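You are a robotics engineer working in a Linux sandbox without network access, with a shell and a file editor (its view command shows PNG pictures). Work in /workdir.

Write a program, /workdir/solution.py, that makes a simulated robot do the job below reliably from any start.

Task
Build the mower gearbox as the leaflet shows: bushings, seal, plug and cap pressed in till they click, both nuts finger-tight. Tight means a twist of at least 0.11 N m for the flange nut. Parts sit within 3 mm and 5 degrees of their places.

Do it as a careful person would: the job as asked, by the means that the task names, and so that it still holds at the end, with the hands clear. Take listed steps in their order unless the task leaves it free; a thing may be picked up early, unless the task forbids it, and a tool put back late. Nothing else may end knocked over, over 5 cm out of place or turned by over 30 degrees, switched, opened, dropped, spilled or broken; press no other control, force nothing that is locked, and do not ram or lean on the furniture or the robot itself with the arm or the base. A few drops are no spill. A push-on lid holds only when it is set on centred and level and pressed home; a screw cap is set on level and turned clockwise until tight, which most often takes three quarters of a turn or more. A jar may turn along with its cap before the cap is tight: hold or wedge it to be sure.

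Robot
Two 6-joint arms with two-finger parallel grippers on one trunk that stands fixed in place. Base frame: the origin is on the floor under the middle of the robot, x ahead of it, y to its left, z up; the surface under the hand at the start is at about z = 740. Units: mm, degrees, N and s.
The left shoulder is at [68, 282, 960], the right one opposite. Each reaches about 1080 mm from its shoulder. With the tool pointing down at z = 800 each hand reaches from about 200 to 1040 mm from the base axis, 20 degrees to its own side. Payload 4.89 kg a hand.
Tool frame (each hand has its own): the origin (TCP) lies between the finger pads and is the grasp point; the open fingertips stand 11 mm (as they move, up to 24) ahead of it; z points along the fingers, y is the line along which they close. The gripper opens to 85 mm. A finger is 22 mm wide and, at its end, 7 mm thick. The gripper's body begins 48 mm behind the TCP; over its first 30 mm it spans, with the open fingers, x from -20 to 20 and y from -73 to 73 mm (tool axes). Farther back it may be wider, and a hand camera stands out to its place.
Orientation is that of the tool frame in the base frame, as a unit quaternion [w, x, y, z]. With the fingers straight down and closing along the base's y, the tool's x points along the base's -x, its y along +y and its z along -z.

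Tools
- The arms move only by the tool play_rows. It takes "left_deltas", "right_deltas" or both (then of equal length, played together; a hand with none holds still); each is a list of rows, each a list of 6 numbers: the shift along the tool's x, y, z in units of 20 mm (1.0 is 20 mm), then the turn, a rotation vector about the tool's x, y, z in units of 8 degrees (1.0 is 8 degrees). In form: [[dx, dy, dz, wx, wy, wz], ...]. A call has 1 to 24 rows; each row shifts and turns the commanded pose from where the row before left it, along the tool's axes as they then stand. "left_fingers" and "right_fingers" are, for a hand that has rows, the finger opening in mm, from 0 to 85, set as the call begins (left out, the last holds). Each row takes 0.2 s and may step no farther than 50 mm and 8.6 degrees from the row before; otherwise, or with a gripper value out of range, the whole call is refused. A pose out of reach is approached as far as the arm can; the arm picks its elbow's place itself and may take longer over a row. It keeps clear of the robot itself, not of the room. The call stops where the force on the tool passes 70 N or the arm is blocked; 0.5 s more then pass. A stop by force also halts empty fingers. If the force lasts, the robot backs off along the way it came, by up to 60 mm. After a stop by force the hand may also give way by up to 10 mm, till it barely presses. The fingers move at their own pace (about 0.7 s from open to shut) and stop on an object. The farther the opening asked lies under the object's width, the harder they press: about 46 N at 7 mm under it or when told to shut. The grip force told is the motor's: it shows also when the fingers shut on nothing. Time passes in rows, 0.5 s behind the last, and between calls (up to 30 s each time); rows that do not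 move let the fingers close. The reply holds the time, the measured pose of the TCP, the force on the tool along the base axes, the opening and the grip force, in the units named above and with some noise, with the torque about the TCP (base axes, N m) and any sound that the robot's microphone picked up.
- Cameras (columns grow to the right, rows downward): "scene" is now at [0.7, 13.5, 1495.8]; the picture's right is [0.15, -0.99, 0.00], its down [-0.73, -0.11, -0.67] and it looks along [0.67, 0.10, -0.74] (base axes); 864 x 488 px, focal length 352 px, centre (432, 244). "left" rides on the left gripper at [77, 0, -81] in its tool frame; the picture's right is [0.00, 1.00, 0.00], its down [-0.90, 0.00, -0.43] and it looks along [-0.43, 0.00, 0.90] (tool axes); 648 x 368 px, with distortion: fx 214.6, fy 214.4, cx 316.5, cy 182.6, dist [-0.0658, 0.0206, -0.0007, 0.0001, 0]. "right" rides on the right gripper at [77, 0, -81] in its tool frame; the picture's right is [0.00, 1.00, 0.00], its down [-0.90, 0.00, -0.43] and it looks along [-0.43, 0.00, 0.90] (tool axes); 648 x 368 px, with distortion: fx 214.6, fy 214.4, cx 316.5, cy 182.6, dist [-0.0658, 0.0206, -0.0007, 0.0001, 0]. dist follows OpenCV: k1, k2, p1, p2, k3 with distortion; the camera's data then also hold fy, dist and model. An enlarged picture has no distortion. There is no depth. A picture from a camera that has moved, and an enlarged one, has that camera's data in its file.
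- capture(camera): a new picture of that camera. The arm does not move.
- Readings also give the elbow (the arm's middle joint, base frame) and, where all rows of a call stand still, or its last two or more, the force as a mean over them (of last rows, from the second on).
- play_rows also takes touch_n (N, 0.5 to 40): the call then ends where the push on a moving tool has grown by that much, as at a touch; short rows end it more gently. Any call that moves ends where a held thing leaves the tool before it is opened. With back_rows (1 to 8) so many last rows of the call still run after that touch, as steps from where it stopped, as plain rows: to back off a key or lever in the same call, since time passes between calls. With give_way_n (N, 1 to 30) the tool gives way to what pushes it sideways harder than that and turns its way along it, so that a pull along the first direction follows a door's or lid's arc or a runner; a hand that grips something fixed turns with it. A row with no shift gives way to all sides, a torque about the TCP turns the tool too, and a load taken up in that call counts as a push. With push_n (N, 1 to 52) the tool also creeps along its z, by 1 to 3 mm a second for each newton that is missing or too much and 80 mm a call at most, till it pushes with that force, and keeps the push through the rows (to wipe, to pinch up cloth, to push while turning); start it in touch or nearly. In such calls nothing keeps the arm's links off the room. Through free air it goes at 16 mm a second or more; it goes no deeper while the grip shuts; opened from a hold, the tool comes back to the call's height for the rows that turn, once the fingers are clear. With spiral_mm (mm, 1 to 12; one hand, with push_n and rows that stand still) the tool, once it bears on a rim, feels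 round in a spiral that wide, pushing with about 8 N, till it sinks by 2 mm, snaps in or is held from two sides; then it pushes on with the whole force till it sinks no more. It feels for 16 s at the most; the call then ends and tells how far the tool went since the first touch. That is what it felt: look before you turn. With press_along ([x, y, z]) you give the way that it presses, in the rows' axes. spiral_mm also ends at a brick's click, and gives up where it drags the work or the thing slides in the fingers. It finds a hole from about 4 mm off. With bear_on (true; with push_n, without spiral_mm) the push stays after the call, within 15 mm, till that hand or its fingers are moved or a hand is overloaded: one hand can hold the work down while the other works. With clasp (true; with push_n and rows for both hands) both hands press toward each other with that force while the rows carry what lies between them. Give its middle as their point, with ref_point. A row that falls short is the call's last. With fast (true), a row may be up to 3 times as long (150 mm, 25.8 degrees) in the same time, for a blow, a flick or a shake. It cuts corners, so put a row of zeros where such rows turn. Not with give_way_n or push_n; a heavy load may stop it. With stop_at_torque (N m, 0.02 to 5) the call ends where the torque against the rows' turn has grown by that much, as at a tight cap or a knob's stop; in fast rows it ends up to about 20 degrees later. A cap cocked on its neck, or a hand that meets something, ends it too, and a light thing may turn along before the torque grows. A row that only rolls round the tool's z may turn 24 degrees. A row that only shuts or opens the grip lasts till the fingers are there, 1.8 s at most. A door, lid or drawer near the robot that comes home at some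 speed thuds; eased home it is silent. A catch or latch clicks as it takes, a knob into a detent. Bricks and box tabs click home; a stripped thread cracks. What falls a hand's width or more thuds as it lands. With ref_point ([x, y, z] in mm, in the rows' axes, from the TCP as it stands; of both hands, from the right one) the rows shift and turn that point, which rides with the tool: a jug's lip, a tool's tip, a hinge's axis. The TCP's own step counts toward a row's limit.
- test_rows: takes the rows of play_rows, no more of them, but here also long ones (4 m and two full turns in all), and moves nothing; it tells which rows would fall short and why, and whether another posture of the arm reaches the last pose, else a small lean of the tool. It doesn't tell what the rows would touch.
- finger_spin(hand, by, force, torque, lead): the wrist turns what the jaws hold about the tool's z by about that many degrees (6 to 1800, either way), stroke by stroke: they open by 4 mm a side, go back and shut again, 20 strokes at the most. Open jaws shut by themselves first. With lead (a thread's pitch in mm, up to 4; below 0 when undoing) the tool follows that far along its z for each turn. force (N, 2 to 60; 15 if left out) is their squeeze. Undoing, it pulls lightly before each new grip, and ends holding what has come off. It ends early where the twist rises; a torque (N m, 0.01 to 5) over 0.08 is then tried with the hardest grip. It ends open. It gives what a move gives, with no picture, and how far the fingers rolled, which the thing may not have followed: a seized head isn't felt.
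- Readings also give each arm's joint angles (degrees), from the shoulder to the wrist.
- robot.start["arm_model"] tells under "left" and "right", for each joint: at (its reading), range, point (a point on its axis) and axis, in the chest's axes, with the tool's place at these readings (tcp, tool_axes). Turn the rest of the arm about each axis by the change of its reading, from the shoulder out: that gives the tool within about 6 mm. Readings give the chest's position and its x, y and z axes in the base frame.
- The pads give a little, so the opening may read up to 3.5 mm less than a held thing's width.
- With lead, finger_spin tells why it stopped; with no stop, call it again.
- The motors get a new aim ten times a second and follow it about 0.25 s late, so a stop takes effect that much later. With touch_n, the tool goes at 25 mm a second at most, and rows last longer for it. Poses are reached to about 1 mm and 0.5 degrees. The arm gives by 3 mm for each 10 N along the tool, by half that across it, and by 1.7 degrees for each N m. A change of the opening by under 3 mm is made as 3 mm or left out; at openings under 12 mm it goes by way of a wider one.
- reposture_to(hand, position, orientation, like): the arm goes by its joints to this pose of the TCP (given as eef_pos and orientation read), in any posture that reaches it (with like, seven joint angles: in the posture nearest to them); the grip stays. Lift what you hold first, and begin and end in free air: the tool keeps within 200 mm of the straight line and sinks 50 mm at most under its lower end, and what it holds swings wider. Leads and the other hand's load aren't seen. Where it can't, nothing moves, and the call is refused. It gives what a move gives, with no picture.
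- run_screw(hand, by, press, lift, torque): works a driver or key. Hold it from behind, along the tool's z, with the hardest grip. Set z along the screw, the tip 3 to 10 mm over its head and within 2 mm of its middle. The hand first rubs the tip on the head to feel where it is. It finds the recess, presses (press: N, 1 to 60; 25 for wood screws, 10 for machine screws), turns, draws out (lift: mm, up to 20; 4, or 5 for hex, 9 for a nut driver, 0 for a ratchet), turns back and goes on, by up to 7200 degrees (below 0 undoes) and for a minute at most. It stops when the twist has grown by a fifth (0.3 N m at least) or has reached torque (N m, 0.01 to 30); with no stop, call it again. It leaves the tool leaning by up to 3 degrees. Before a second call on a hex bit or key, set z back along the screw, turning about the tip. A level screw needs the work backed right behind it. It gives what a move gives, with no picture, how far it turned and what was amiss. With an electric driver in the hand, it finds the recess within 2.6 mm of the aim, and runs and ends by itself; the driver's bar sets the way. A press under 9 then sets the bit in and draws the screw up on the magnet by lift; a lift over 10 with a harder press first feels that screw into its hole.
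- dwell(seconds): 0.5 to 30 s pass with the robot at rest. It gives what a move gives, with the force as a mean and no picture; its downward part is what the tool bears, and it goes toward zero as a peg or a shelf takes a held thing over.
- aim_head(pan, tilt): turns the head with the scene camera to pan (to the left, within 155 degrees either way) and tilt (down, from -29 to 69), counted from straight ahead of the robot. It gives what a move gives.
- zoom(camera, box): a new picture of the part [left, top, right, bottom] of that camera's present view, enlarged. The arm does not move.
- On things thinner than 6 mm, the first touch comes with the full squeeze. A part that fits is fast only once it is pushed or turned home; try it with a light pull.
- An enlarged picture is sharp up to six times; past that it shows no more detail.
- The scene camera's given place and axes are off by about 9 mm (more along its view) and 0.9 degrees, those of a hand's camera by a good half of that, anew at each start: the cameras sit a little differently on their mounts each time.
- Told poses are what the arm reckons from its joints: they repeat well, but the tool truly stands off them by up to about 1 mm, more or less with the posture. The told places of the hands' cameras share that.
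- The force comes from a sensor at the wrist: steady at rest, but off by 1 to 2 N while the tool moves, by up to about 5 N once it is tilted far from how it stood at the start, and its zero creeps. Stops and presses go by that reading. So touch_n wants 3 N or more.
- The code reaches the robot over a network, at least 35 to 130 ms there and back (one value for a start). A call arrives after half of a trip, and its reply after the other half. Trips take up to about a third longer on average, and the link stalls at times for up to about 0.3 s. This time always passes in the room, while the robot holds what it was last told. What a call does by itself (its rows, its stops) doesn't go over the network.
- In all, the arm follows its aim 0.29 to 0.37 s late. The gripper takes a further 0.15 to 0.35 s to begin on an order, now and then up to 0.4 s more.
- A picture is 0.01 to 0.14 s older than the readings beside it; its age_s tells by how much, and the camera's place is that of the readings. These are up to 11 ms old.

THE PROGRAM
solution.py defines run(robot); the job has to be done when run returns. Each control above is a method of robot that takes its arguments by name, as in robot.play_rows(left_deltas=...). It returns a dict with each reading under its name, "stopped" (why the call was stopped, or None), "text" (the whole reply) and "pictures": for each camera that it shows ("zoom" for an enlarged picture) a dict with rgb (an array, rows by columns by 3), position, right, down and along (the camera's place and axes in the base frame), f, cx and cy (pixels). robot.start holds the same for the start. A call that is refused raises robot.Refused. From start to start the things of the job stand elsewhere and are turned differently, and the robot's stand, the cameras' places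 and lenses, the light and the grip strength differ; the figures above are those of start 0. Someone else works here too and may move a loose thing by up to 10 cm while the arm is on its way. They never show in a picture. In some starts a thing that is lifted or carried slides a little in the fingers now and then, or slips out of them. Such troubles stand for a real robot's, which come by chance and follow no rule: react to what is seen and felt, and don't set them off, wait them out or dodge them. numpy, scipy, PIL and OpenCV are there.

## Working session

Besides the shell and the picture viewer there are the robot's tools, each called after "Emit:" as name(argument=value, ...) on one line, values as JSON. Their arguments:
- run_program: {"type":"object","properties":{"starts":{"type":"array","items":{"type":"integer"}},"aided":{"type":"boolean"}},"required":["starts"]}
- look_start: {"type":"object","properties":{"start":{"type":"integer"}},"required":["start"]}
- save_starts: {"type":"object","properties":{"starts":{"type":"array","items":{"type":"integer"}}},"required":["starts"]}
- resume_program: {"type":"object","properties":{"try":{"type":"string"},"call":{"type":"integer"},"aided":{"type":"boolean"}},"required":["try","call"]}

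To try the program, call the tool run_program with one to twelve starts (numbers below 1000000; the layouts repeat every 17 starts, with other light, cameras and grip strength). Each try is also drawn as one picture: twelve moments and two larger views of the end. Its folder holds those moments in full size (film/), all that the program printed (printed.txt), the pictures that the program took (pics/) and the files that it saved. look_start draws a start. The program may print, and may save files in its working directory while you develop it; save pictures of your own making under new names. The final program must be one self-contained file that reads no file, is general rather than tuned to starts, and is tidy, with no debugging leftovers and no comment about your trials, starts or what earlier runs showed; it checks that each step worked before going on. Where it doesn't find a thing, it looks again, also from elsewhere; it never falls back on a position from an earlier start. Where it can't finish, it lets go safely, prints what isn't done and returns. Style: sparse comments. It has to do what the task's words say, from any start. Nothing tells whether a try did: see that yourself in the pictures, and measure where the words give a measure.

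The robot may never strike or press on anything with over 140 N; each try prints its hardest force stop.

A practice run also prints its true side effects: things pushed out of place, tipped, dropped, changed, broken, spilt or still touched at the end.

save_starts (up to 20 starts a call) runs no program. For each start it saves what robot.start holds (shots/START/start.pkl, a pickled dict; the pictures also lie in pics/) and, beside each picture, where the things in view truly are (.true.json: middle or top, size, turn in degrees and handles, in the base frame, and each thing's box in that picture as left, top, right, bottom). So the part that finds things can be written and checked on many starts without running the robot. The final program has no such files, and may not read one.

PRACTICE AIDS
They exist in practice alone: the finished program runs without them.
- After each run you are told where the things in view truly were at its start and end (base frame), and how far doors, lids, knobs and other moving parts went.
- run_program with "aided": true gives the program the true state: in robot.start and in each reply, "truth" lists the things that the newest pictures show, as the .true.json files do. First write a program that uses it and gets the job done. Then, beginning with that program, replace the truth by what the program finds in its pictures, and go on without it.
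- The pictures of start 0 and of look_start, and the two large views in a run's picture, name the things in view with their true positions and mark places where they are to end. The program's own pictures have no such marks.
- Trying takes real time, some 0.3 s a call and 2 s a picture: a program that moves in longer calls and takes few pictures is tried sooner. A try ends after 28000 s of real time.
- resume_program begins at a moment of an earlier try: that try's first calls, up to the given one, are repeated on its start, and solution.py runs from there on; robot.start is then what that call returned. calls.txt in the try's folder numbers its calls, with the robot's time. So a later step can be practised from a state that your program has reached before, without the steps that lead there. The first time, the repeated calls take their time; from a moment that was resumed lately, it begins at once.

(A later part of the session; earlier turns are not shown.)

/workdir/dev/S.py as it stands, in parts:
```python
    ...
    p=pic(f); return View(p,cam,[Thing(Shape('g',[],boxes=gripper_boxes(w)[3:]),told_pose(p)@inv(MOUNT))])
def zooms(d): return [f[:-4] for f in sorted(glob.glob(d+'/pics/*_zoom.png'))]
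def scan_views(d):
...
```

Emit:
run_program(starts=[113,114,115,116,117,118,119,120,121,122,123,124], aided=false)

```text
start 113: the program ran to its end; ended at 1331 s after 528 calls; force stops 0; side effects: none; picture: runs/029_start113/film.png
truly, at the start (base frame, mm): gear case middle [527.0, 94.0, 775.0], turned -69.0 degrees; input shaft middle [817.0, 90.0, 786.0], turned 171.0 degrees; idler shaft middle [775.0, 265.0, 773.0], turned -90.0 degrees; cluster gear middle [470.0, -231.0, 756.0], turned -22.0 degrees; output gear middle [685.0, 50.0, 784.0], turned -129.0 degrees; dowel pin middle [775.0, 105.0, 750.0], turned -24.0 degrees; dowel pin middle [535.0, 249.0, 750.0], turned 114.0 degrees; gear cover middle [698.0, -168.0, 762.0], turned -5.0 degrees; drive pulley middle [517.0, 311.0, 747.0], turned 115.0 degrees; bronze bushing middle [648.0, 182.0, 746.0], turned 1.0 degrees; bronze bushing middle [579.0, 432.0, 746.0], turned 151.0 degrees; bronze bushing middle [625.0, 233.0, 746.0], turned -157.0 degrees; flange nut middle [479.0, -157.0, 746.0], turned 51.0 degrees; flange nut middle [595.0, -261.0, 746.0], turned -152.0 degrees; oil seal middle [824.0, -4.0, 744.0], turned 15.0 degrees; vent plug middle [825.0, -120.0, 749.0], turned -145.0 degrees
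truly, at the end (base frame, mm): gear case middle [527.0, 95.0, 775.0], turned -69.0 degrees; input shaft middle [511.0, 137.0, 789.0], turned -144.0 degrees; idler shaft middle [525.0, 101.0, 770.0], turned -159.0 degrees; cluster gear middle [525.0, 101.0, 772.0], turned 61.0 degrees; output gear middle [538.0, 66.0, 787.0], turned -61.0 degrees; dowel pin middle [473.0, 158.0, 764.0], turned -79.0 degrees; dowel pin middle [581.0, 32.0, 764.0], turned 90.0 degrees; gear cover middle [527.0, 95.0, 786.0], turned -69.0 degrees; drive pulley middle [511.0, 137.0, 816.0], turned 36.0 degrees; bronze bushing middle [512.0, 137.0, 750.0], turned -53.0 degrees; bronze bushing middle [538.0, 66.0, 750.0], turned 66.0 degrees; bronze bushing middle [525.0, 101.0, 750.0], turned 127.0 degrees; flange nut middle [526.0, 178.0, 803.0], turned 129.0 degrees; flange nut middle [529.0, 12.0, 803.0], turned -112.0 degrees; oil seal middle [538.0, 66.0, 813.0], turned 111.0 degrees; vent plug middle [525.0, 102.0, 810.0], turned -50.0 degrees
The gearbox is built.

start 114: the program ran to its end; ended at 1021 s after 396 calls; force stops 0; side effects: none; picture: runs/029_start114/film.png
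truly, at the start (base frame, mm): gear case middle [694.0, 74.0, 775.0], turned 82.0 degrees; input shaft middle [683.0, 342.0, 786.0], turned -167.0 degrees; idler shaft middle [925.0, 265.0, 773.0], turned -90.0 degrees; cluster gear middle [820.0, 62.0, 756.0], turned 44.0 degrees; output gear middle [962.0, 114.0, 784.0], turned 130.0 degrees; dowel pin middle [713.0, 219.0, 750.0], turned -162.0 degrees; dowel pin middle [980.0, 393.0, 750.0], turned 166.0 degrees; gear cover middle [922.0, -216.0, 762.0], turned 134.0 degrees; drive pulley middle [830.0, 423.0, 747.0], turned -13.0 degrees; bronze bushing middle [998.0, 228.0, 746.0], turned 62.0 degrees; bronze bushing middle [602.0, 48.0, 746.0], turned -163.0 degrees; bronze bushing middle [912.0, 42.0, 746.0], turned 143.0 degrees; flange nut middle [759.0, -153.0, 746.0], turned 38.0 degrees; flange nut middle [857.0, -14.0, 746.0], turned -97.0 degrees; oil seal middle [582.0, -225.0, 744.0], turned 46.0 degrees; vent plug middle [700.0, -371.0, 749.0], turned -48.0 degrees
truly, at the end (base frame, mm): gear case middle [694.0, 73.0, 775.0], turned 80.0 degrees; input shaft middle [687.0, 29.0, 789.0], turned 95.0 degrees; idler shaft middle [693.0, 66.0, 770.0], turned 171.0 degrees; cluster gear middle [693.0, 66.0, 772.0], turned -51.0 degrees; output gear middle [699.0, 104.0, 787.0], turned 44.0 degrees; dowel pin middle [680.0, 155.0, 764.0], turned 113.0 degrees; dowel pin middle [709.0, -8.0, 764.0], turned -131.0 degrees; gear cover middle [694.0, 73.0, 786.0], turned 80.0 degrees; drive pulley middle [687.0, 29.0, 816.0], turned 35.0 degrees; bronze bushing middle [699.0, 104.0, 750.0], turned 98.0 degrees; bronze bushing middle [687.0, 29.0, 750.0], turned 128.0 degrees; flange nut middle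 [735.0, 146.0, 803.0], turned 103.0 degrees; flange nut middle [654.0, 1.0, 803.0], turned -84.0 degrees; oil seal middle [700.0, 104.0, 813.0], turned 125.0 degrees; vent plug middle [693.0, 67.0, 810.0], turned 33.0 degrees; push cap middle [687.0, 29.0, 831.0], turned 60.0 degrees
The gearbox is built.

start 115: the program ran to its end; ended at 1051 s after 412 calls; force stops 0; side effects: none; picture: runs/029_start115/film.png
truly, at the start (base frame, mm): gear case middle [534.0, 37.0, 775.0], turned -162.0 degrees; input shaft middle [522.0, 311.0, 786.0], turned 57.0 degrees; idler shaft middle [775.0, 365.0, 773.0], turned -90.0 degrees; cluster gear middle [656.0, 225.0, 756.0], turned 139.0 degrees; output gear middle [683.0, 332.0, 784.0], turned 7.0 degrees; dowel pin middle [587.0, 521.0, 750.0], turned -10.0 degrees; dowel pin middle [796.0, 78.0, 750.0], turned 24.0 degrees; gear cover middle [777.0, -48.0, 762.0], turned -80.0 degrees; drive pulley middle [807.0, 232.0, 747.0], turned -159.0 degrees; bronze bushing middle [555.0, 427.0, 746.0], turned 130.0 degrees; bronze bushing middle [690.0, 130.0, 746.0], turned 56.0 degrees; bronze bushing middle [659.0, 509.0, 746.0], turned -177.0 degrees; flange nut middle [751.0, 126.0, 746.0], turned -68.0 degrees; flange nut middle [614.0, -73.0, 746.0], turned 95.0 degrees; oil seal middle [572.0, -119.0, 744.0], turned -29.0 degrees; vent plug middle [676.0, 21.0, 749.0], turned -35.0 degrees
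truly, at the end (base frame, mm): gear case middle [528.0, 37.0, 775.0], turned 172.0 degrees; input shaft middle [573.0, 31.0, 789.0], turned 39.0 degrees; idler shaft middle [535.0, 36.0, 770.0], turned -98.0 degrees; cluster gear middle [534.0, 37.0, 772.0], turned 124.0 degrees; output gear middle [497.0, 41.0, 787.0], turned 1.0 degrees; dowel pin middle [609.0, 54.0, 764.0], turned -45.0 degrees; dowel pin middle [447.0, 20.0, 764.0], turned 77.0 degrees; gear cover middle [528.0, 37.0, 786.0], turned 172.0 degrees; drive pulley middle [573.0, 31.0, 816.0], turned -141.0 degrees; bronze bushing middle [535.0, 36.0, 750.0], turned 62.0 degrees; bronze bushing middle [572.0, 31.0, 750.0], turned 63.0 degrees; bronze bushing middle [497.0, 41.0, 750.0], turned 115.0 degrees; flange nut middle [454.0, 75.0, 803.0], turned -102.0 degrees; flange nut middle [601.0, -1.0, 803.0], turned 78.0 degrees; oil seal middle [497.0, 41.0, 813.0], turned -52.0 degrees; vent plug middle [535.0, 36.0, 810.0], turned -57.0 degrees
The gearbox is built.

start 116: the program ran to its end; ended at 1032 s after 410 calls; force stops 0; side effects: none; picture: runs/029_start116/film.png
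truly, at the start (base frame, mm): gear case middle [825.0, 48.0, 775.0], turned -107.0 degrees; input shaft middle [644.0, 161.0, 786.0], turned -38.0 degrees; idler shaft middle [875.0, 265.0, 773.0], turned -90.0 degrees; cluster gear middle [755.0, -346.0, 756.0], turned 8.0 degrees; output gear middle [595.0, 85.0, 784.0], turned -79.0 degrees; dowel pin middle [749.0, 237.0, 750.0], turned 146.0 degrees; dowel pin middle [715.0, 268.0, 750.0], turned -56.0 degrees; gear cover middle [825.0, -202.0, 762.0], turned -69.0 degrees; drive pulley middle [771.0, 314.0, 747.0], turned 105.0 degrees; bronze bushing middle [555.0, 240.0, 746.0], turned -82.0 degrees; bronze bushing middle [639.0, 217.0, 746.0], turned 89.0 degrees; bronze bushing middle [652.0, 275.0, 746.0], turned 99.0 degrees; flange nut middle [675.0, -212.0, 746.0], turned 113.0 degrees; flange nut middle [631.0, -32.0, 746.0], turned -79.0 degrees; oil seal middle [937.0, -230.0, 744.0], turned 149.0 degrees; vent plug middle [937.0, -114.0, 749.0], turned -120.0 degrees
truly, at the end (base frame, mm): gear case middle [731.0, -7.0, 775.0], turned -106.0 degrees; input shaft middle [744.0, 36.0, 789.0], turned -137.0 degrees; idler shaft middle [733.0, -1.0, 770.0], turned 164.0 degrees; cluster gear middle [733.0, -1.0, 772.0], turned 87.0 degrees; output gear middle [722.0, -37.0, 787.0], turned -168.0 degrees; dowel pin middle [736.0, -90.0, 764.0], turned 40.0 degrees; dowel pin middle [726.0, 76.0, 764.0], turned -161.0 degrees; gear cover middle [731.0, -7.0, 786.0], turned -106.0 degrees; drive pulley middle [744.0, 36.0, 816.0], turned 160.0 degrees; bronze bushing middle [722.0, -37.0, 750.0], turned 172.0 degrees; bronze bushing middle [744.0, 36.0, 750.0], turned 28.0 degrees; bronze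 bushing middle [733.0, -1.0, 750.0], turned -6.0 degrees; flange nut middle [682.0, -74.0, 803.0], turned 148.0 degrees; flange nut middle [780.0, 60.0, 803.0], turned -25.0 degrees; oil seal middle [723.0, -37.0, 813.0], turned -139.0 degrees; vent plug middle [733.0, 0.0, 810.0], turned -62.0 degrees
The gearbox is built.

start 117: the program ran to its end; ended at 991 s after 398 calls; force stops 0; side effects: none; picture: runs/029_start117/film.png
truly, at the start (base frame, mm): gear case middle [584.0, -87.0, 775.0], turned -173.0 degrees; input shaft middle [912.0, 208.0, 786.0], turned 17.0 degrees; idler shaft middle [825.0, 165.0, 773.0], turned -90.0 degrees; cluster gear middle [831.0, -206.0, 756.0], turned 5.0 degrees; output gear middle [722.0, 108.0, 784.0], turned 143.0 degrees; dowel pin middle [811.0, -50.0, 750.0], turned -61.0 degrees; dowel pin middle [865.0, -18.0, 750.0], turned 131.0 degrees; gear cover middle [807.0, -365.0, 762.0], turned 98.0 degrees; drive pulley middle [562.0, 95.0, 747.0], turned 85.0 degrees; bronze bushing middle [879.0, 59.0, 746.0], turned 77.0 degrees; bronze bushing middle [747.0, -98.0, 746.0], turned 83.0 degrees; bronze bushing middle [680.0, 213.0, 746.0], turned -81.0 degrees; flange nut middle [711.0, -11.0, 746.0], turned -146.0 degrees; flange nut middle [858.0, -114.0, 746.0], turned 9.0 degrees; oil seal middle [649.0, -336.0, 744.0], turned -66.0 degrees; vent plug middle [708.0, -367.0, 749.0], turned -2.0 degrees
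truly, at the end (base frame, mm): gear case middle [586.0, -88.0, 775.0], turned -173.0 degrees; input shaft middle [630.0, -82.0, 789.0], turned 21.0 degrees; idler shaft middle [593.0, -87.0, 770.0], turned -68.0 degrees; cluster gear middle [593.0, -87.0, 772.0], turned 0.0 degrees; output gear middle [555.0, -92.0, 787.0], turned 162.0 degrees; dowel pin middle [512.0, -125.0, 764.0], turned -25.0 degrees; dowel pin middle [660.0, -51.0, 764.0], turned 124.0 degrees; gear cover middle [586.0, -88.0, 786.0], turned -173.0 degrees; drive pulley middle [631.0, -83.0, 816.0], turned 84.0 degrees; bronze bushing middle [555.0, -92.0, 750.0], turned 99.0 degrees; bronze bushing middle [630.0, -83.0, 750.0], turned 77.0 degrees; bronze bushing middle [593.0, -87.0, 750.0], turned -73.0 degrees; flange nut middle [666.0, -107.0, 803.0], turned -160.0 degrees; flange nut middle [505.0, -69.0, 803.0], turned -39.0 degrees; oil seal middle [555.0, -92.0, 813.0], turned -59.0 degrees; vent plug middle [593.0, -87.0, 810.0], turned 5.0 degrees
The gearbox is built.

start 118: the program ran to its end; ended at 1003 s after 401 calls; force stops 0; side effects: none; picture: runs/029_start118/film.png
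truly, at the start (base frame, mm): gear case middle [656.0, 57.0, 775.0], turned -84.0 degrees; input shaft middle [511.0, 315.0, 786.0], turned -130.0 degrees; idler shaft middle [775.0, 265.0, 773.0], turned -90.0 degrees; cluster gear middle [666.0, -137.0, 756.0], turned -18.0 degrees; output gear middle [808.0, 58.0, 784.0], turned 124.0 degrees; dowel pin middle [722.0, 438.0, 750.0], turned 55.0 degrees; dowel pin middle [839.0, 326.0, 750.0], turned -107.0 degrees; gear cover middle [776.0, -227.0, 762.0], turned 74.0 degrees; drive pulley middle [800.0, 142.0, 747.0], turned -74.0 degrees; bronze bushing middle [495.0, 95.0, 746.0], turned 28.0 degrees; bronze bushing middle [775.0, 424.0, 746.0], turned 87.0 degrees; bronze bushing middle [505.0, -49.0, 746.0], turned 27.0 degrees; flange nut middle [566.0, 73.0, 746.0], turned -143.0 degrees; flange nut middle [576.0, 32.0, 746.0], turned -152.0 degrees; oil seal middle [829.0, -34.0, 744.0], turned -176.0 degrees; vent plug middle [574.0, -129.0, 749.0], turned 67.0 degrees
truly, at the end (base frame, mm): gear case middle [657.0, 55.0, 775.0], turned -84.0 degrees; input shaft middle [652.0, 100.0, 789.0], turned 141.0 degrees; idler shaft middle [656.0, 62.0, 770.0], turned -175.0 degrees; cluster gear middle [656.0, 63.0, 772.0], turned 48.0 degrees; output gear middle [660.0, 24.0, 787.0], turned -159.0 degrees; dowel pin middle [621.0, 130.0, 764.0], turned -29.0 degrees; dowel pin middle [692.0, -20.0, 764.0], turned 168.0 degrees; gear cover middle [656.0, 55.0, 786.0], turned -84.0 degrees; drive pulley middle [652.0, 100.0, 816.0], turned -99.0 degrees; bronze bushing middle [652.0, 100.0, 750.0], turned -27.0 degrees; bronze bushing middle [660.0, 25.0, 750.0], turned -12.0 degrees; bronze bushing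 middle [656.0, 62.0, 750.0], turned -28.0 degrees; flange nut middle [637.0, -25.0, 803.0], turned 111.0 degrees; flange nut middle [677.0, 136.0, 803.0], turned -69.0 degrees; oil seal middle [659.0, 24.0, 813.0], turned -97.0 degrees; vent plug middle [656.0, 62.0, 810.0], turned 148.0 degrees
The gearbox is built.

start 119: the program ran to its end; ended at 1007 s after 395 calls; force stops 0; side effects: none; picture: runs/029_start119/film.png
truly, at the start (base frame, mm): gear case middle [576.0, 249.0, 775.0], turned -85.0 degrees; input shaft middle [821.0, 218.0, 786.0], turned -161.0 degrees; idler shaft middle [825.0, 365.0, 773.0], turned -90.0 degrees; cluster gear middle [756.0, -200.0, 756.0], turned 165.0 degrees; output gear middle [825.0, 307.0, 790.0], turned -90.0 degrees; dowel pin middle [826.0, 525.0, 750.0], turned 39.0 degrees; dowel pin middle [705.0, 334.0, 750.0], turned -40.0 degrees; gear cover middle [811.0, -14.0, 762.0], turned 115.0 degrees; drive pulley middle [659.0, 539.0, 747.0], turned -35.0 degrees; bronze bushing middle [676.0, 283.0, 746.0], turned 116.0 degrees; bronze bushing middle [796.0, 163.0, 746.0], turned -30.0 degrees; bronze bushing middle [667.0, 409.0, 746.0], turned -155.0 degrees; flange nut middle [706.0, 196.0, 746.0], turned -11.0 degrees; flange nut middle [576.0, -153.0, 746.0], turned 65.0 degrees; oil seal middle [636.0, -36.0, 744.0], turned -114.0 degrees; vent plug middle [502.0, -55.0, 749.0], turned 111.0 degrees
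truly, at the end (base frame, mm): gear case middle [575.0, 249.0, 775.0], turned -85.0 degrees; input shaft middle [571.0, 294.0, 789.0], turned 125.0 degrees; idler shaft middle [574.0, 257.0, 770.0], turned 111.0 degrees; cluster gear middle [575.0, 257.0, 772.0], turned -126.0 degrees; output gear middle [578.0, 219.0, 787.0], turned -176.0 degrees; dowel pin middle [540.0, 325.0, 764.0], turned -60.0 degrees; dowel pin middle [611.0, 175.0, 764.0], turned -124.0 degrees; gear cover middle [575.0, 250.0, 786.0], turned -85.0 degrees; drive pulley middle [571.0, 294.0, 816.0], turned 5.0 degrees; bronze bushing middle [571.0, 294.0, 750.0], turned 31.0 degrees; bronze bushing middle [578.0, 219.0, 750.0], turned -145.0 degrees; bronze bushing middle [575.0, 256.0, 750.0], turned 106.0 degrees; flange nut middle [596.0, 330.0, 803.0], turned 50.0 degrees; flange nut middle [555.0, 169.0, 803.0], turned 111.0 degrees; oil seal middle [578.0, 219.0, 813.0], turned -52.0 degrees; vent plug middle [574.0, 257.0, 810.0], turned 176.0 degrees
The gearbox is built.

start 120: the program ran to its end; ended at 1136 s after 461 calls; force stops 0; side effects: none; picture: runs/029_start120/film.png
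truly, at the start (base frame, mm): gear case middle [770.0, 197.0, 775.0], turned -8.0 degrees; input shaft middle [940.0, 239.0, 786.0], turned 115.0 degrees; idler shaft middle [875.0, 365.0, 773.0], turned -90.0 degrees; cluster gear middle [612.0, -50.0, 756.0], turned 87.0 degrees; output gear middle [918.0, 146.0, 784.0], turned 172.0 degrees; dowel pin middle [676.0, 434.0, 750.0], turned -66.0 degrees; dowel pin middle [873.0, 521.0, 750.0], turned 109.0 degrees; gear cover middle [831.0, -147.0, 762.0], turned -128.0 degrees; drive pulley middle [707.0, 342.0, 747.0], turned -56.0 degrees; bronze bushing middle [796.0, 508.0, 746.0], turned -159.0 degrees; bronze bushing middle [731.0, 74.0, 746.0], turned -107.0 degrees; bronze bushing middle [826.0, 116.0, 746.0], turned 75.0 degrees; flange nut middle [686.0, -255.0, 746.0], turned -176.0 degrees; flange nut middle [779.0, 28.0, 746.0], turned -4.0 degrees; oil seal middle [937.0, 66.0, 744.0], turned 156.0 degrees; vent plug middle [721.0, 116.0, 749.0], turned 81.0 degrees
truly, at the end (base frame, mm): gear case middle [770.0, 196.0, 775.0], turned -8.0 degrees; input shaft middle [726.0, 203.0, 789.0], turned 112.0 degrees; idler shaft middle [763.0, 197.0, 770.0], turned -98.0 degrees; cluster gear middle [763.0, 197.0, 772.0], turned 130.0 degrees; output gear middle [801.0, 192.0, 787.0], turned -44.0 degrees; dowel pin middle [851.0, 213.0, 764.0], turned -89.0 degrees; dowel pin middle [689.0, 180.0, 764.0], turned 86.0 degrees; gear cover middle [770.0, 196.0, 786.0], turned -8.0 degrees; drive pulley middle [726.0, 202.0, 816.0], turned -69.0 degrees; bronze bushing middle [801.0, 192.0, 750.0], turned 147.0 degrees; bronze bushing middle [763.0, 197.0, 750.0], turned -70.0 degrees; bronze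 bushing middle [726.0, 203.0, 750.0], turned 157.0 degrees; flange nut middle [844.0, 158.0, 803.0], turned -168.0 degrees; flange nut middle [697.0, 235.0, 803.0], turned 11.0 degrees; oil seal middle [801.0, 192.0, 813.0], turned 159.0 degrees; vent plug middle [763.0, 197.0, 810.0], turned 163.0 degrees
The gearbox is built.

start 121: the program ran to its end; ended at 1082 s after 416 calls; force stops 1, the hardest at 70 N; side effects: none; picture: runs/029_start121/film.png
truly, at the start (base frame, mm): gear case middle [855.0, -20.0, 775.0], turned -97.0 degrees; input shaft middle [550.0, 166.0, 786.0], turned -18.0 degrees; idler shaft middle [875.0, 215.0, 773.0], turned -90.0 degrees; cluster gear middle [670.0, -135.0, 756.0], turned 32.0 degrees; output gear middle [680.0, 117.0, 784.0], turned 129.0 degrees; dowel pin middle [722.0, 213.0, 750.0], turned 7.0 degrees; dowel pin middle [773.0, 138.0, 750.0], turned -45.0 degrees; gear cover middle [823.0, -266.0, 762.0], turned 90.0 degrees; drive pulley middle [792.0, 363.0, 747.0], turned 113.0 degrees; bronze bushing middle [937.0, 218.0, 746.0], turned -78.0 degrees; bronze bushing middle [522.0, 54.0, 746.0], turned 39.0 degrees; bronze bushing middle [985.0, 271.0, 746.0], turned -138.0 degrees; flange nut middle [550.0, -288.0, 746.0], turned -126.0 degrees; flange nut middle [684.0, -274.0, 746.0], turned 21.0 degrees; oil seal middle [604.0, -209.0, 744.0], turned -17.0 degrees; vent plug middle [666.0, -1.0, 749.0], turned -105.0 degrees
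truly, at the end (base frame, mm): gear case middle [588.0, -33.0, 775.0], turned -97.0 degrees; input shaft middle [593.0, 12.0, 789.0], turned -98.0 degrees; idler shaft middle [589.0, -26.0, 770.0], turned 173.0 degrees; cluster gear middle [589.0, -26.0, 772.0], turned 98.0 degrees; output gear middle [585.0, -64.0, 787.0], turned 63.0 degrees; dowel pin middle [569.0, 48.0, 764.0], turned -90.0 degrees; dowel pin middle [607.0, -114.0, 764.0], turned -142.0 degrees; gear cover middle [588.0, -33.0, 786.0], turned -97.0 degrees; drive pulley middle [593.0, 12.0, 816.0], turned 22.0 degrees; bronze bushing middle [589.0, -26.0, 750.0], turned -175.0 degrees; bronze bushing middle [593.0, 12.0, 750.0], turned -22.0 degrees; bronze bushing middle [584.0, -64.0, 750.0], turned 169.0 degrees; flange nut middle [551.0, -107.0, 803.0], turned 98.0 degrees; oil seal middle [584.0, -64.0, 813.0], turned 51.0 degrees; vent plug middle [589.0, -26.0, 810.0], turned -22.0 degrees; push cap middle [593.0, 12.0, 831.0], turned 84.0 degrees
The gearbox is built.

start 122: the program ran to its end; ended at 1195 s after 482 calls; force stops 0; side effects: none; picture: runs/029_start122/film.png
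truly, at the start (base frame, mm): gear case middle [608.0, 101.0, 775.0], turned -3.0 degrees; input shaft middle [907.0, 491.0, 786.0], turned -28.0 degrees; idler shaft middle [875.0, 365.0, 773.0], turned -90.0 degrees; cluster gear middle [738.0, -52.0, 756.0], turned -171.0 degrees; output gear middle [798.0, 82.0, 784.0], turned 149.0 degrees; dowel pin middle [865.0, 242.0, 750.0], turned -105.0 degrees; gear cover middle [840.0, -126.0, 762.0], turned 81.0 degrees; drive pulley middle [734.0, 296.0, 747.0], turned 45.0 degrees; bronze bushing middle [654.0, 448.0, 746.0], turned 37.0 degrees; bronze bushing middle [728.0, 179.0, 746.0], turned -73.0 degrees; bronze bushing middle [734.0, 435.0, 746.0], turned -145.0 degrees; flange nut middle [671.0, -131.0, 746.0], turned -66.0 degrees; oil seal middle [859.0, 179.0, 744.0], turned -130.0 degrees; vent plug middle [742.0, -215.0, 749.0], turned -38.0 degrees; push cap middle [759.0, 542.0, 746.0], turned 89.0 degrees; clogged filter middle [740.0, -410.0, 763.0], turned -90.0 degrees
truly, at the end (base frame, mm): gear case middle [609.0, 100.0, 775.0], turned -3.0 degrees; input shaft middle [564.0, 103.0, 789.0], turned -47.0 degrees; idler shaft middle [602.0, 101.0, 770.0], turned -93.0 degrees; cluster gear middle [602.0, 101.0, 772.0], turned 169.0 degrees; output gear middle [640.0, 99.0, 787.0], turned 111.0 degrees; dowel pin middle [530.0, 77.0, 764.0], turned -33.0 degrees; gear cover middle [609.0, 101.0, 786.0], turned -3.0 degrees; drive pulley middle [564.0, 103.0, 816.0], turned 13.0 degrees; bronze bushing middle [602.0, 101.0, 750.0], turned 13.0 degrees; bronze bushing middle [564.0, 103.0, 750.0], turned -61.0 degrees; bronze bushing middle [640.0, 99.0, 750.0], turned -164.0 degrees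; flange nut middle [685.0, 68.0, 803.0], turned 77.0 degrees; flange nut middle [533.0, 133.0, 803.0], turned -107.0 degrees; oil seal middle [640.0, 99.0, 813.0], turned -119.0 degrees; vent plug middle [602.0, 101.0, 810.0], turned -41.0 degrees; push cap middle [564.0, 103.0, 831.0], turned 72.0 degrees
The gearbox is built.

start 123: the program ran to its end; ended at 1020 s after 406 calls; force stops 0; side effects: none; picture: runs/029_start123/film.png
truly, at the start (base frame, mm): gear case middle [688.0, -42.0, 775.0], turned -95.0 degrees; input shaft middle [783.0, 91.0, 786.0], turned 67.0 degrees; idler shaft middle [825.0, 215.0, 773.0], turned -90.0 degrees; cluster gear middle [545.0, 53.0, 756.0], turned 60.0 degrees; output gear middle [889.0, 314.0, 784.0], turned -117.0 degrees; dowel pin middle [877.0, 22.0, 750.0], turned -85.0 degrees; gear cover middle [670.0, -354.0, 762.0], turned -102.0 degrees; drive pulley middle [793.0, 12.0, 747.0], turned -172.0 degrees; bronze bushing middle [648.0, 118.0, 746.0], turned 153.0 degrees; bronze bushing middle [618.0, 210.0, 746.0], turned 87.0 degrees; bronze bushing middle [542.0, -88.0, 746.0], turned -150.0 degrees; flange nut middle [766.0, -365.0, 746.0], turned -119.0 degrees; flange nut middle [465.0, -27.0, 746.0], turned -2.0 degrees; oil seal middle [776.0, -81.0, 744.0], turned 21.0 degrees; vent plug middle [633.0, -165.0, 749.0], turned -179.0 degrees; push cap middle [839.0, -181.0, 746.0], turned -157.0 degrees
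truly, at the end (base frame, mm): gear case middle [688.0, -42.0, 775.0], turned -95.0 degrees; input shaft middle [692.0, 3.0, 789.0], turned -5.0 degrees; idler shaft middle [689.0, -35.0, 770.0], turned 175.0 degrees; cluster gear middle [689.0, -35.0, 772.0], turned -13.0 degrees; output gear middle [685.0, -73.0, 787.0], turned 157.0 degrees; dowel pin middle [667.0, 38.0, 764.0], turned -135.0 degrees; gear cover middle [688.0, -41.0, 786.0], turned -95.0 degrees; drive pulley middle [692.0, 3.0, 816.0], turned -125.0 degrees; bronze bushing middle [689.0, -35.0, 750.0], turned 133.0 degrees; bronze bushing middle [685.0, -73.0, 750.0], turned 7.0 degrees; bronze bushing middle [692.0, 3.0, 750.0], turned -80.0 degrees; flange nut middle [653.0, -117.0, 803.0], turned -20.0 degrees; flange nut middle [723.0, 33.0, 803.0], turned 40.0 degrees; oil seal middle [685.0, -72.0, 813.0], turned 102.0 degrees; vent plug middle [689.0, -34.0, 810.0], turned -139.0 degrees; push cap middle [692.0, 3.0, 831.0], turned -87.0 degrees
The gearbox is built.

start 124: the program ran to its end; ended at 1007 s after 396 calls; force stops 0; side effects: none; picture: runs/029_start124/film.png
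truly, at the start (base frame, mm): gear case middle [695.0, 50.0, 775.0], turned -90.0 degrees; input shaft middle [657.0, 339.0, 786.0], turned -38.0 degrees; idler shaft middle [825.0, 265.0, 773.0], turned -90.0 degrees; cluster gear middle [616.0, -88.0, 756.0], turned -162.0 degrees; output gear middle [781.0, 129.0, 784.0], turned 178.0 degrees; dowel pin middle [817.0, 394.0, 750.0], turned 171.0 degrees; dowel pin middle [674.0, 168.0, 750.0], turned -67.0 degrees; gear cover middle [503.0, 14.0, 762.0], turned -79.0 degrees; drive pulley middle [573.0, 177.0, 747.0], turned 168.0 degrees; bronze bushing middle [876.0, 96.0, 746.0], turned 54.0 degrees; bronze bushing middle [780.0, 18.0, 746.0], turned -168.0 degrees; bronze bushing middle [544.0, 387.0, 746.0], turned -39.0 degrees; flange nut middle [615.0, 82.0, 746.0], turned 50.0 degrees; flange nut middle [790.0, -163.0, 746.0], turned 18.0 degrees; oil seal middle [760.0, -315.0, 744.0], turned 148.0 degrees; vent plug middle [463.0, -219.0, 749.0], turned -122.0 degrees
truly, at the end (base frame, mm): gear case middle [695.0, 50.0, 775.0], turned -91.0 degrees; input shaft middle [696.0, 95.0, 789.0], turned -136.0 degrees; idler shaft middle [696.0, 57.0, 770.0], turned 179.0 degrees; cluster gear middle [696.0, 57.0, 772.0], turned -111.0 degrees; output gear middle [695.0, 19.0, 787.0], turned 99.0 degrees; dowel pin middle [668.0, 128.0, 764.0], turned 20.0 degrees; dowel pin middle [722.0, -29.0, 764.0], turned -83.0 degrees; gear cover middle [696.0, 50.0, 786.0], turned -91.0 degrees; drive pulley middle [696.0, 95.0, 816.0], turned 104.0 degrees; bronze bushing middle [695.0, 57.0, 750.0], turned 24.0 degrees; bronze bushing middle [696.0, 95.0, 750.0], turned 116.0 degrees; bronze bushing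 middle [695.0, 19.0, 750.0], turned -145.0 degrees; flange nut middle [724.0, 127.0, 803.0], turned -77.0 degrees; flange nut middle [667.0, -28.0, 803.0], turned 105.0 degrees; oil seal middle [695.0, 19.0, 813.0], turned -123.0 degrees; vent plug middle [696.0, 57.0, 810.0], turned -48.0 degrees
The gearbox is built.
```

```bash
cd /workdir; ls runs/029_start121 runs/029_start121/film; cat runs/029_start121/printed.txt; python3 -c "
import cv2;print(cv2.imread('runs/029_start121/film.png').shape)"; cat dev/ev.sh
```

```text
runs/029_start121:
calls.txt
film
film.png
pics
printed.txt
solution.py

runs/029_start121/film:
00_0s.png
01_26s.png
02_73s.png
03_130s.png
04_188s.png
05_237s.png
06_331s.png
07_412s.png
08_582s.png
09_769s.png
10_1024s.png
11_1082s.png
The gearbox is built.
(1000, 1280, 3)
#!/bin/bash
grep -E "DROP|dropped|TRUTH \[\(|EXAM|TROUBLE|pinch|put down|=== state|gone|large|plan |second|inspect [a-z]|examine [a-z]|stock" $1/log.txt | sed -e 's/np.float[0-9]*(\([-0-9]*\.[0-9]\)[0-9e-]*)/\1/g' -e 's/, every=0, phase=0//; s/, squeeze=10//' | cut -c1-${2:-190}
```

View /workdir/runs/029_start121/film.png

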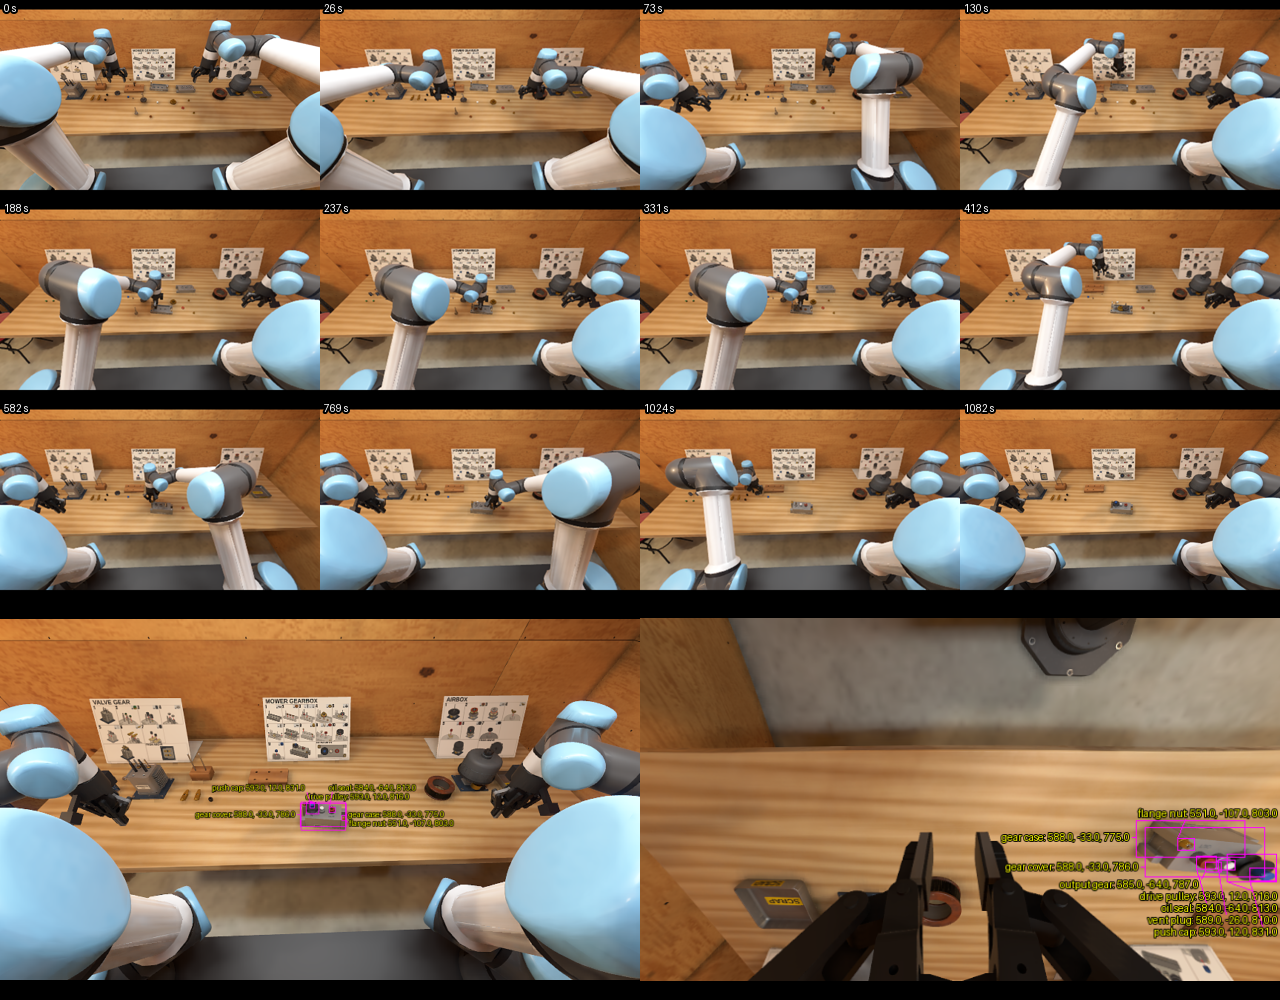

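```bash
cd /workdir; cat > /tmp/e1.py <<'EOF'
import cv2,glob,numpy as np,sys
run=sys.argv[1]; ims=[];ends=[]
for s in range(int(sys.argv[2]),int(sys.argv[3])+1):
    d=f'/workdir/runs/{run}_start{s}'
    z=sorted(glob.glob(d+'/pics/*_zoom.png'),key=lambda f:int(f.split('/')[-1].split('_')[0]))
    im=cv2.resize(cv2.imread(z[-2]),(480,272),interpolation=cv2.INTER_AREA); cv2.putText(im,str(s),(4,18),0,.6,(0,255,255),2); ims.append(im)
    e=cv2.imread(sorted(glob.glob(d+'/film/*'))[-1]); h,w=e.shape[:2]
    e=cv2.resize(e[int(h*.38):int(h*.66),int(w*.36):int(w*.64)],(480,272),interpolation=cv2.INTER_CUBIC); cv2.putText(e,str(s),(4,18),0,.6,(0,255,255),2); ends.append(e)
for name,L in (('a',ims),('b',ends)):
    while len(L)%3: L.append(L[0]*0)
    cv2.imwrite(f'/tmp/{name}.png',np.vstack([np.hstack(L[k:k+3]) for k in range(0,len(L),3)]))
print(h,w)
EOF
python3 /tmp/e1.py 029 113 124; ls runs/029_start121/pics | tail -8; ls runs/029_start121/pics | sed 's/^[0-9]*_//' | sort | uniq -c
```

```text
400 640
450_zoom.json
450_zoom.png
452_zoom.json
452_zoom.png
453_zoom.json
453_zoom.png
455_zoom.json
455_zoom.png
      1 left.json
      1 left.png
      1 right.json
      1 right.png
      1 scene.json
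      1 scene.png
    153 zoom.json
    153 zoom.png
```

View /tmp/a.png

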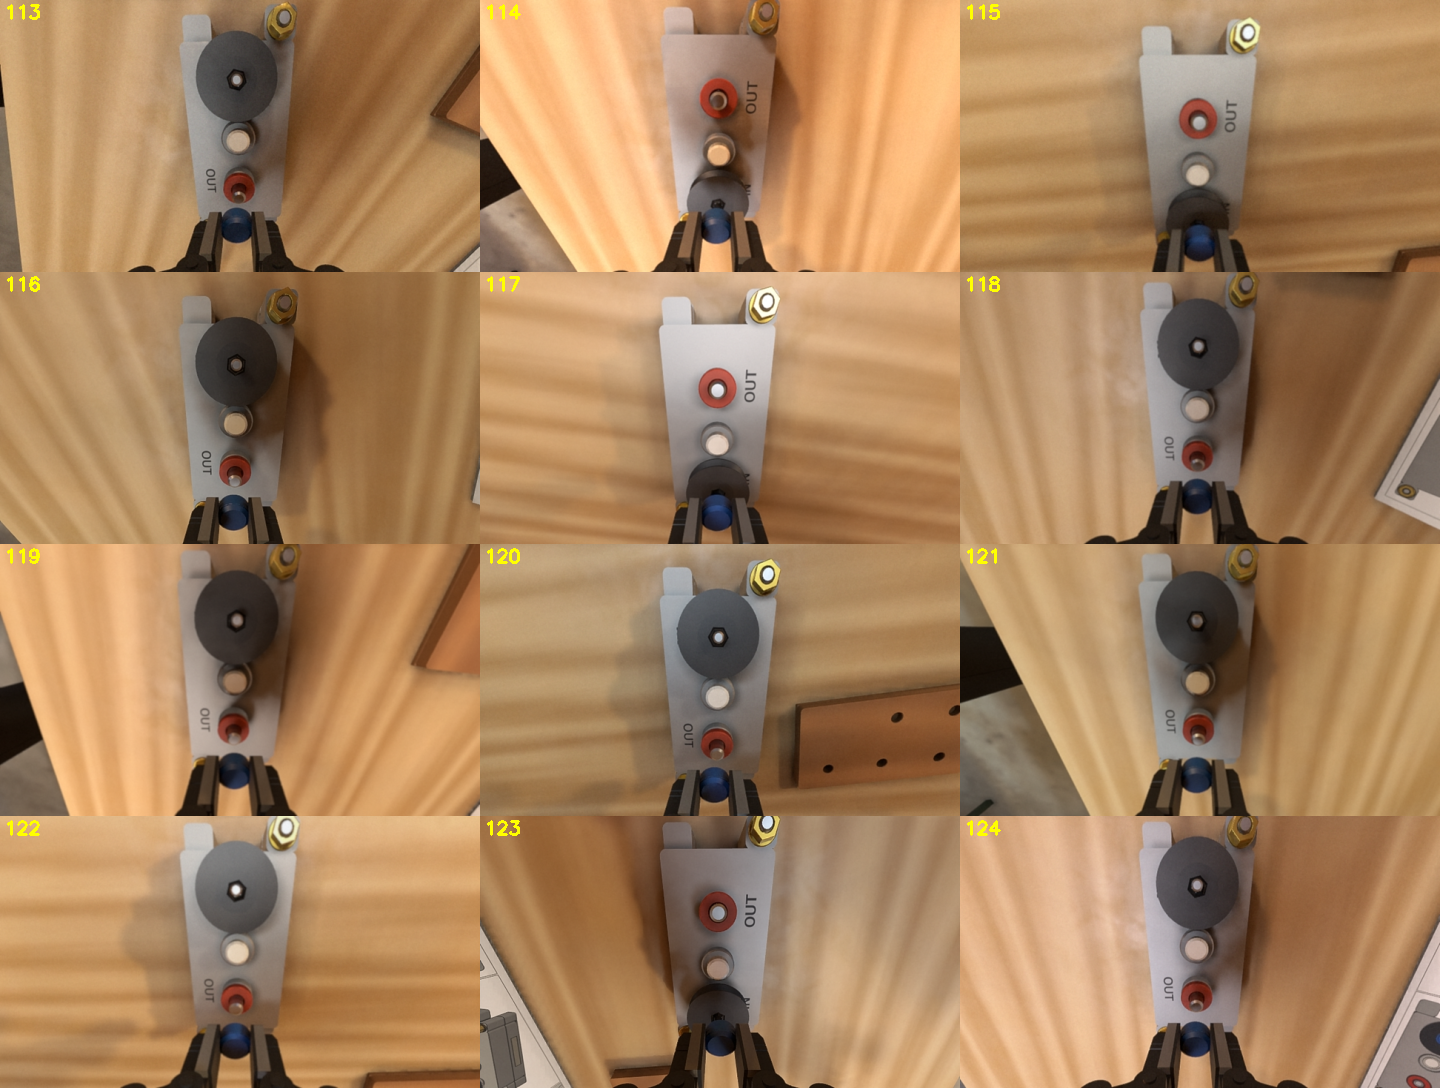

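View /tmp/b.png

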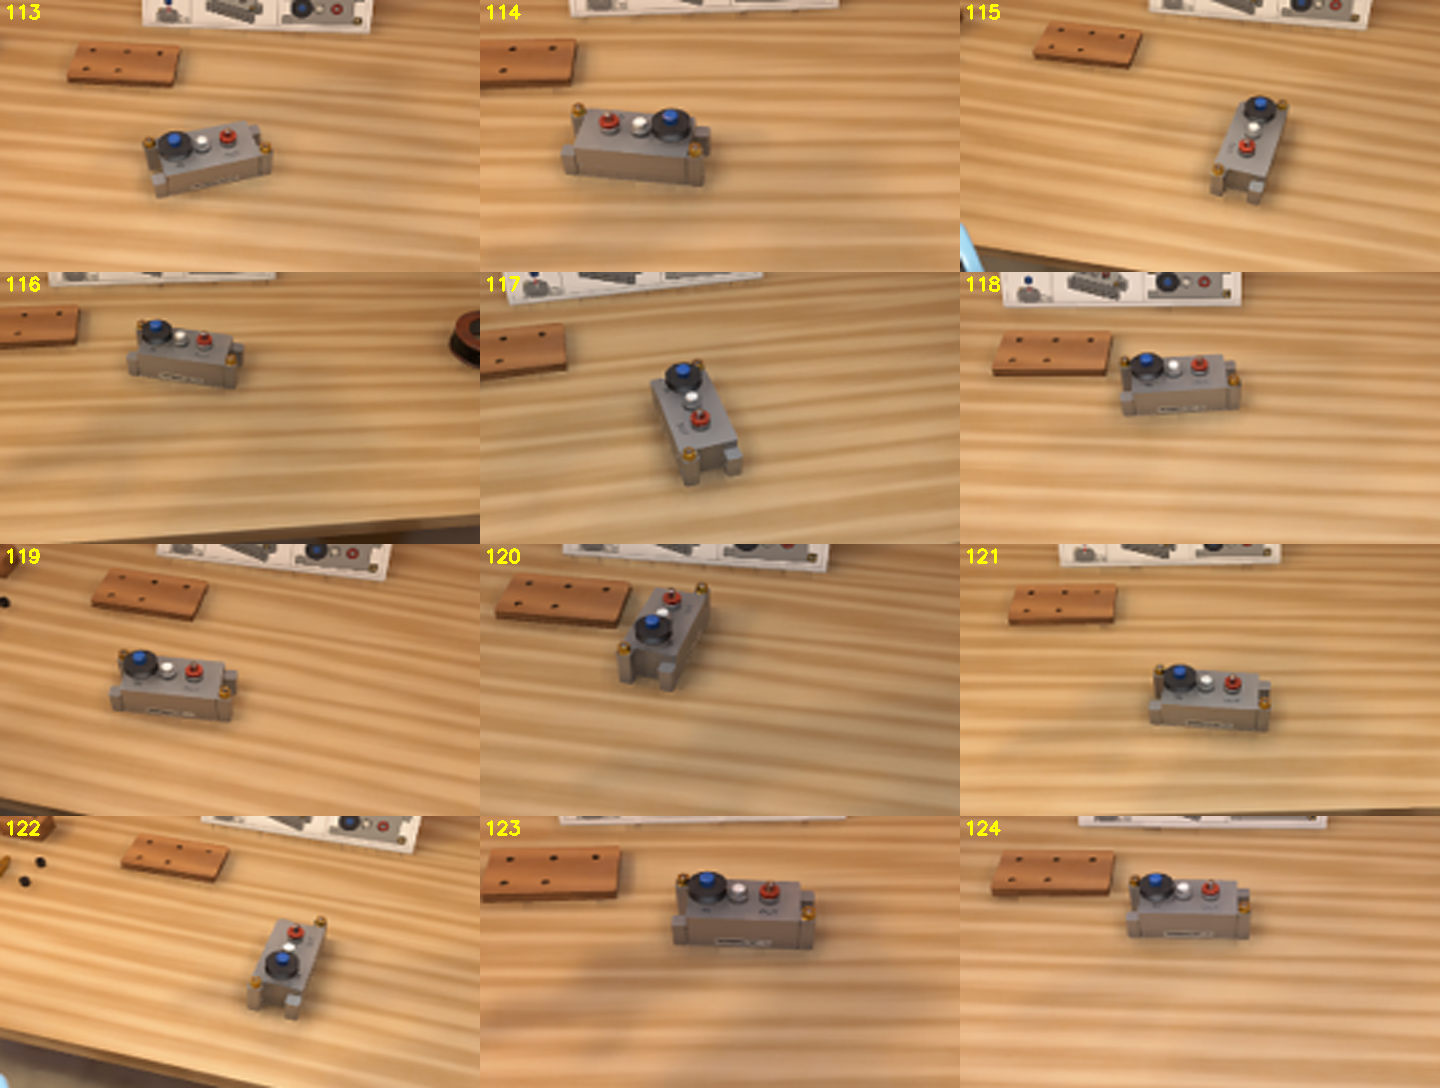

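```bash
cd /workdir; grep -v -E "^[0-9]+ [0-9.]+ s (play_rows|zoom)$" runs/029_start121/calls.txt | head -30; cat runs/029_start121/pics/455_zoom.json | head -c 900; echo; cat > /tmp/e2.py <<'EOF'
import cv2,glob,numpy as np,sys
d=sys.argv[1]; a,b=int(sys.argv[2]),int(sys.argv[3]); step=int(sys.argv[4]) if len(sys.argv)>4 else 1
C=[l.split() for l in open(d+'/calls.txt') if l[0].isdigit() and 'zoom' in l]
z=sorted(glob.glob(d+'/pics/*_zoom.png'),key=lambda f:int(f.split('/')[-1].split('_')[0]))
print(len(z),len(C)); L=[]; cols=int(sys.argv[5]) if len(sys.argv)>5 else 10; w=1600//cols; h=int(w*368/648)
for k in range(a,min(b,len(z)),step):
    im=cv2.resize(cv2.imread(z[k]),(w,h),interpolation=cv2.INTER_AREA); t=f'{k} #{C[k][0]} {float(C[k][1]):.0f}s'
    cv2.putText(im,t,(2,10),0,.36,(0,0,0),2); cv2.putText(im,t,(2,10),0,.36,(0,255,255),1); L.append(im)
while len(L)%cols: L.append(L[0]*0)
cv2.imwrite('/tmp/a.png',np.vstack([np.hstack(L[k:k+cols]) for k in range(0,len(L),cols)]))
EOF
python3 /tmp/e2.py runs/029_start121 30 160
```

```text
296 552.7 s finger_spin
297 581.8 s finger_spin
298 601.7 s finger_spin
299 629.1 s finger_spin
300 658.3 s finger_spin
302 678.9 s finger_spin
303 706.5 s finger_spin
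304 721.3 s finger_spin
322 768.5 s finger_spin
323 797.0 s finger_spin
324 816.6 s finger_spin
326 845.6 s finger_spin
327 874.5 s finger_spin
328 894.1 s finger_spin
330 922.4 s finger_spin
331 937.8 s finger_spin
{"position": [600.1, 91.7, 960.9], "right": [0.9936, -0.1131, 0.0036], "down": [-0.1034, -0.8947, 0.4344], "along": [-0.0459, -0.4321, -0.9007], "f": 964.0, "cx": 356.9, "cy": -31.5, "age_s": 0.11}
153 153
```

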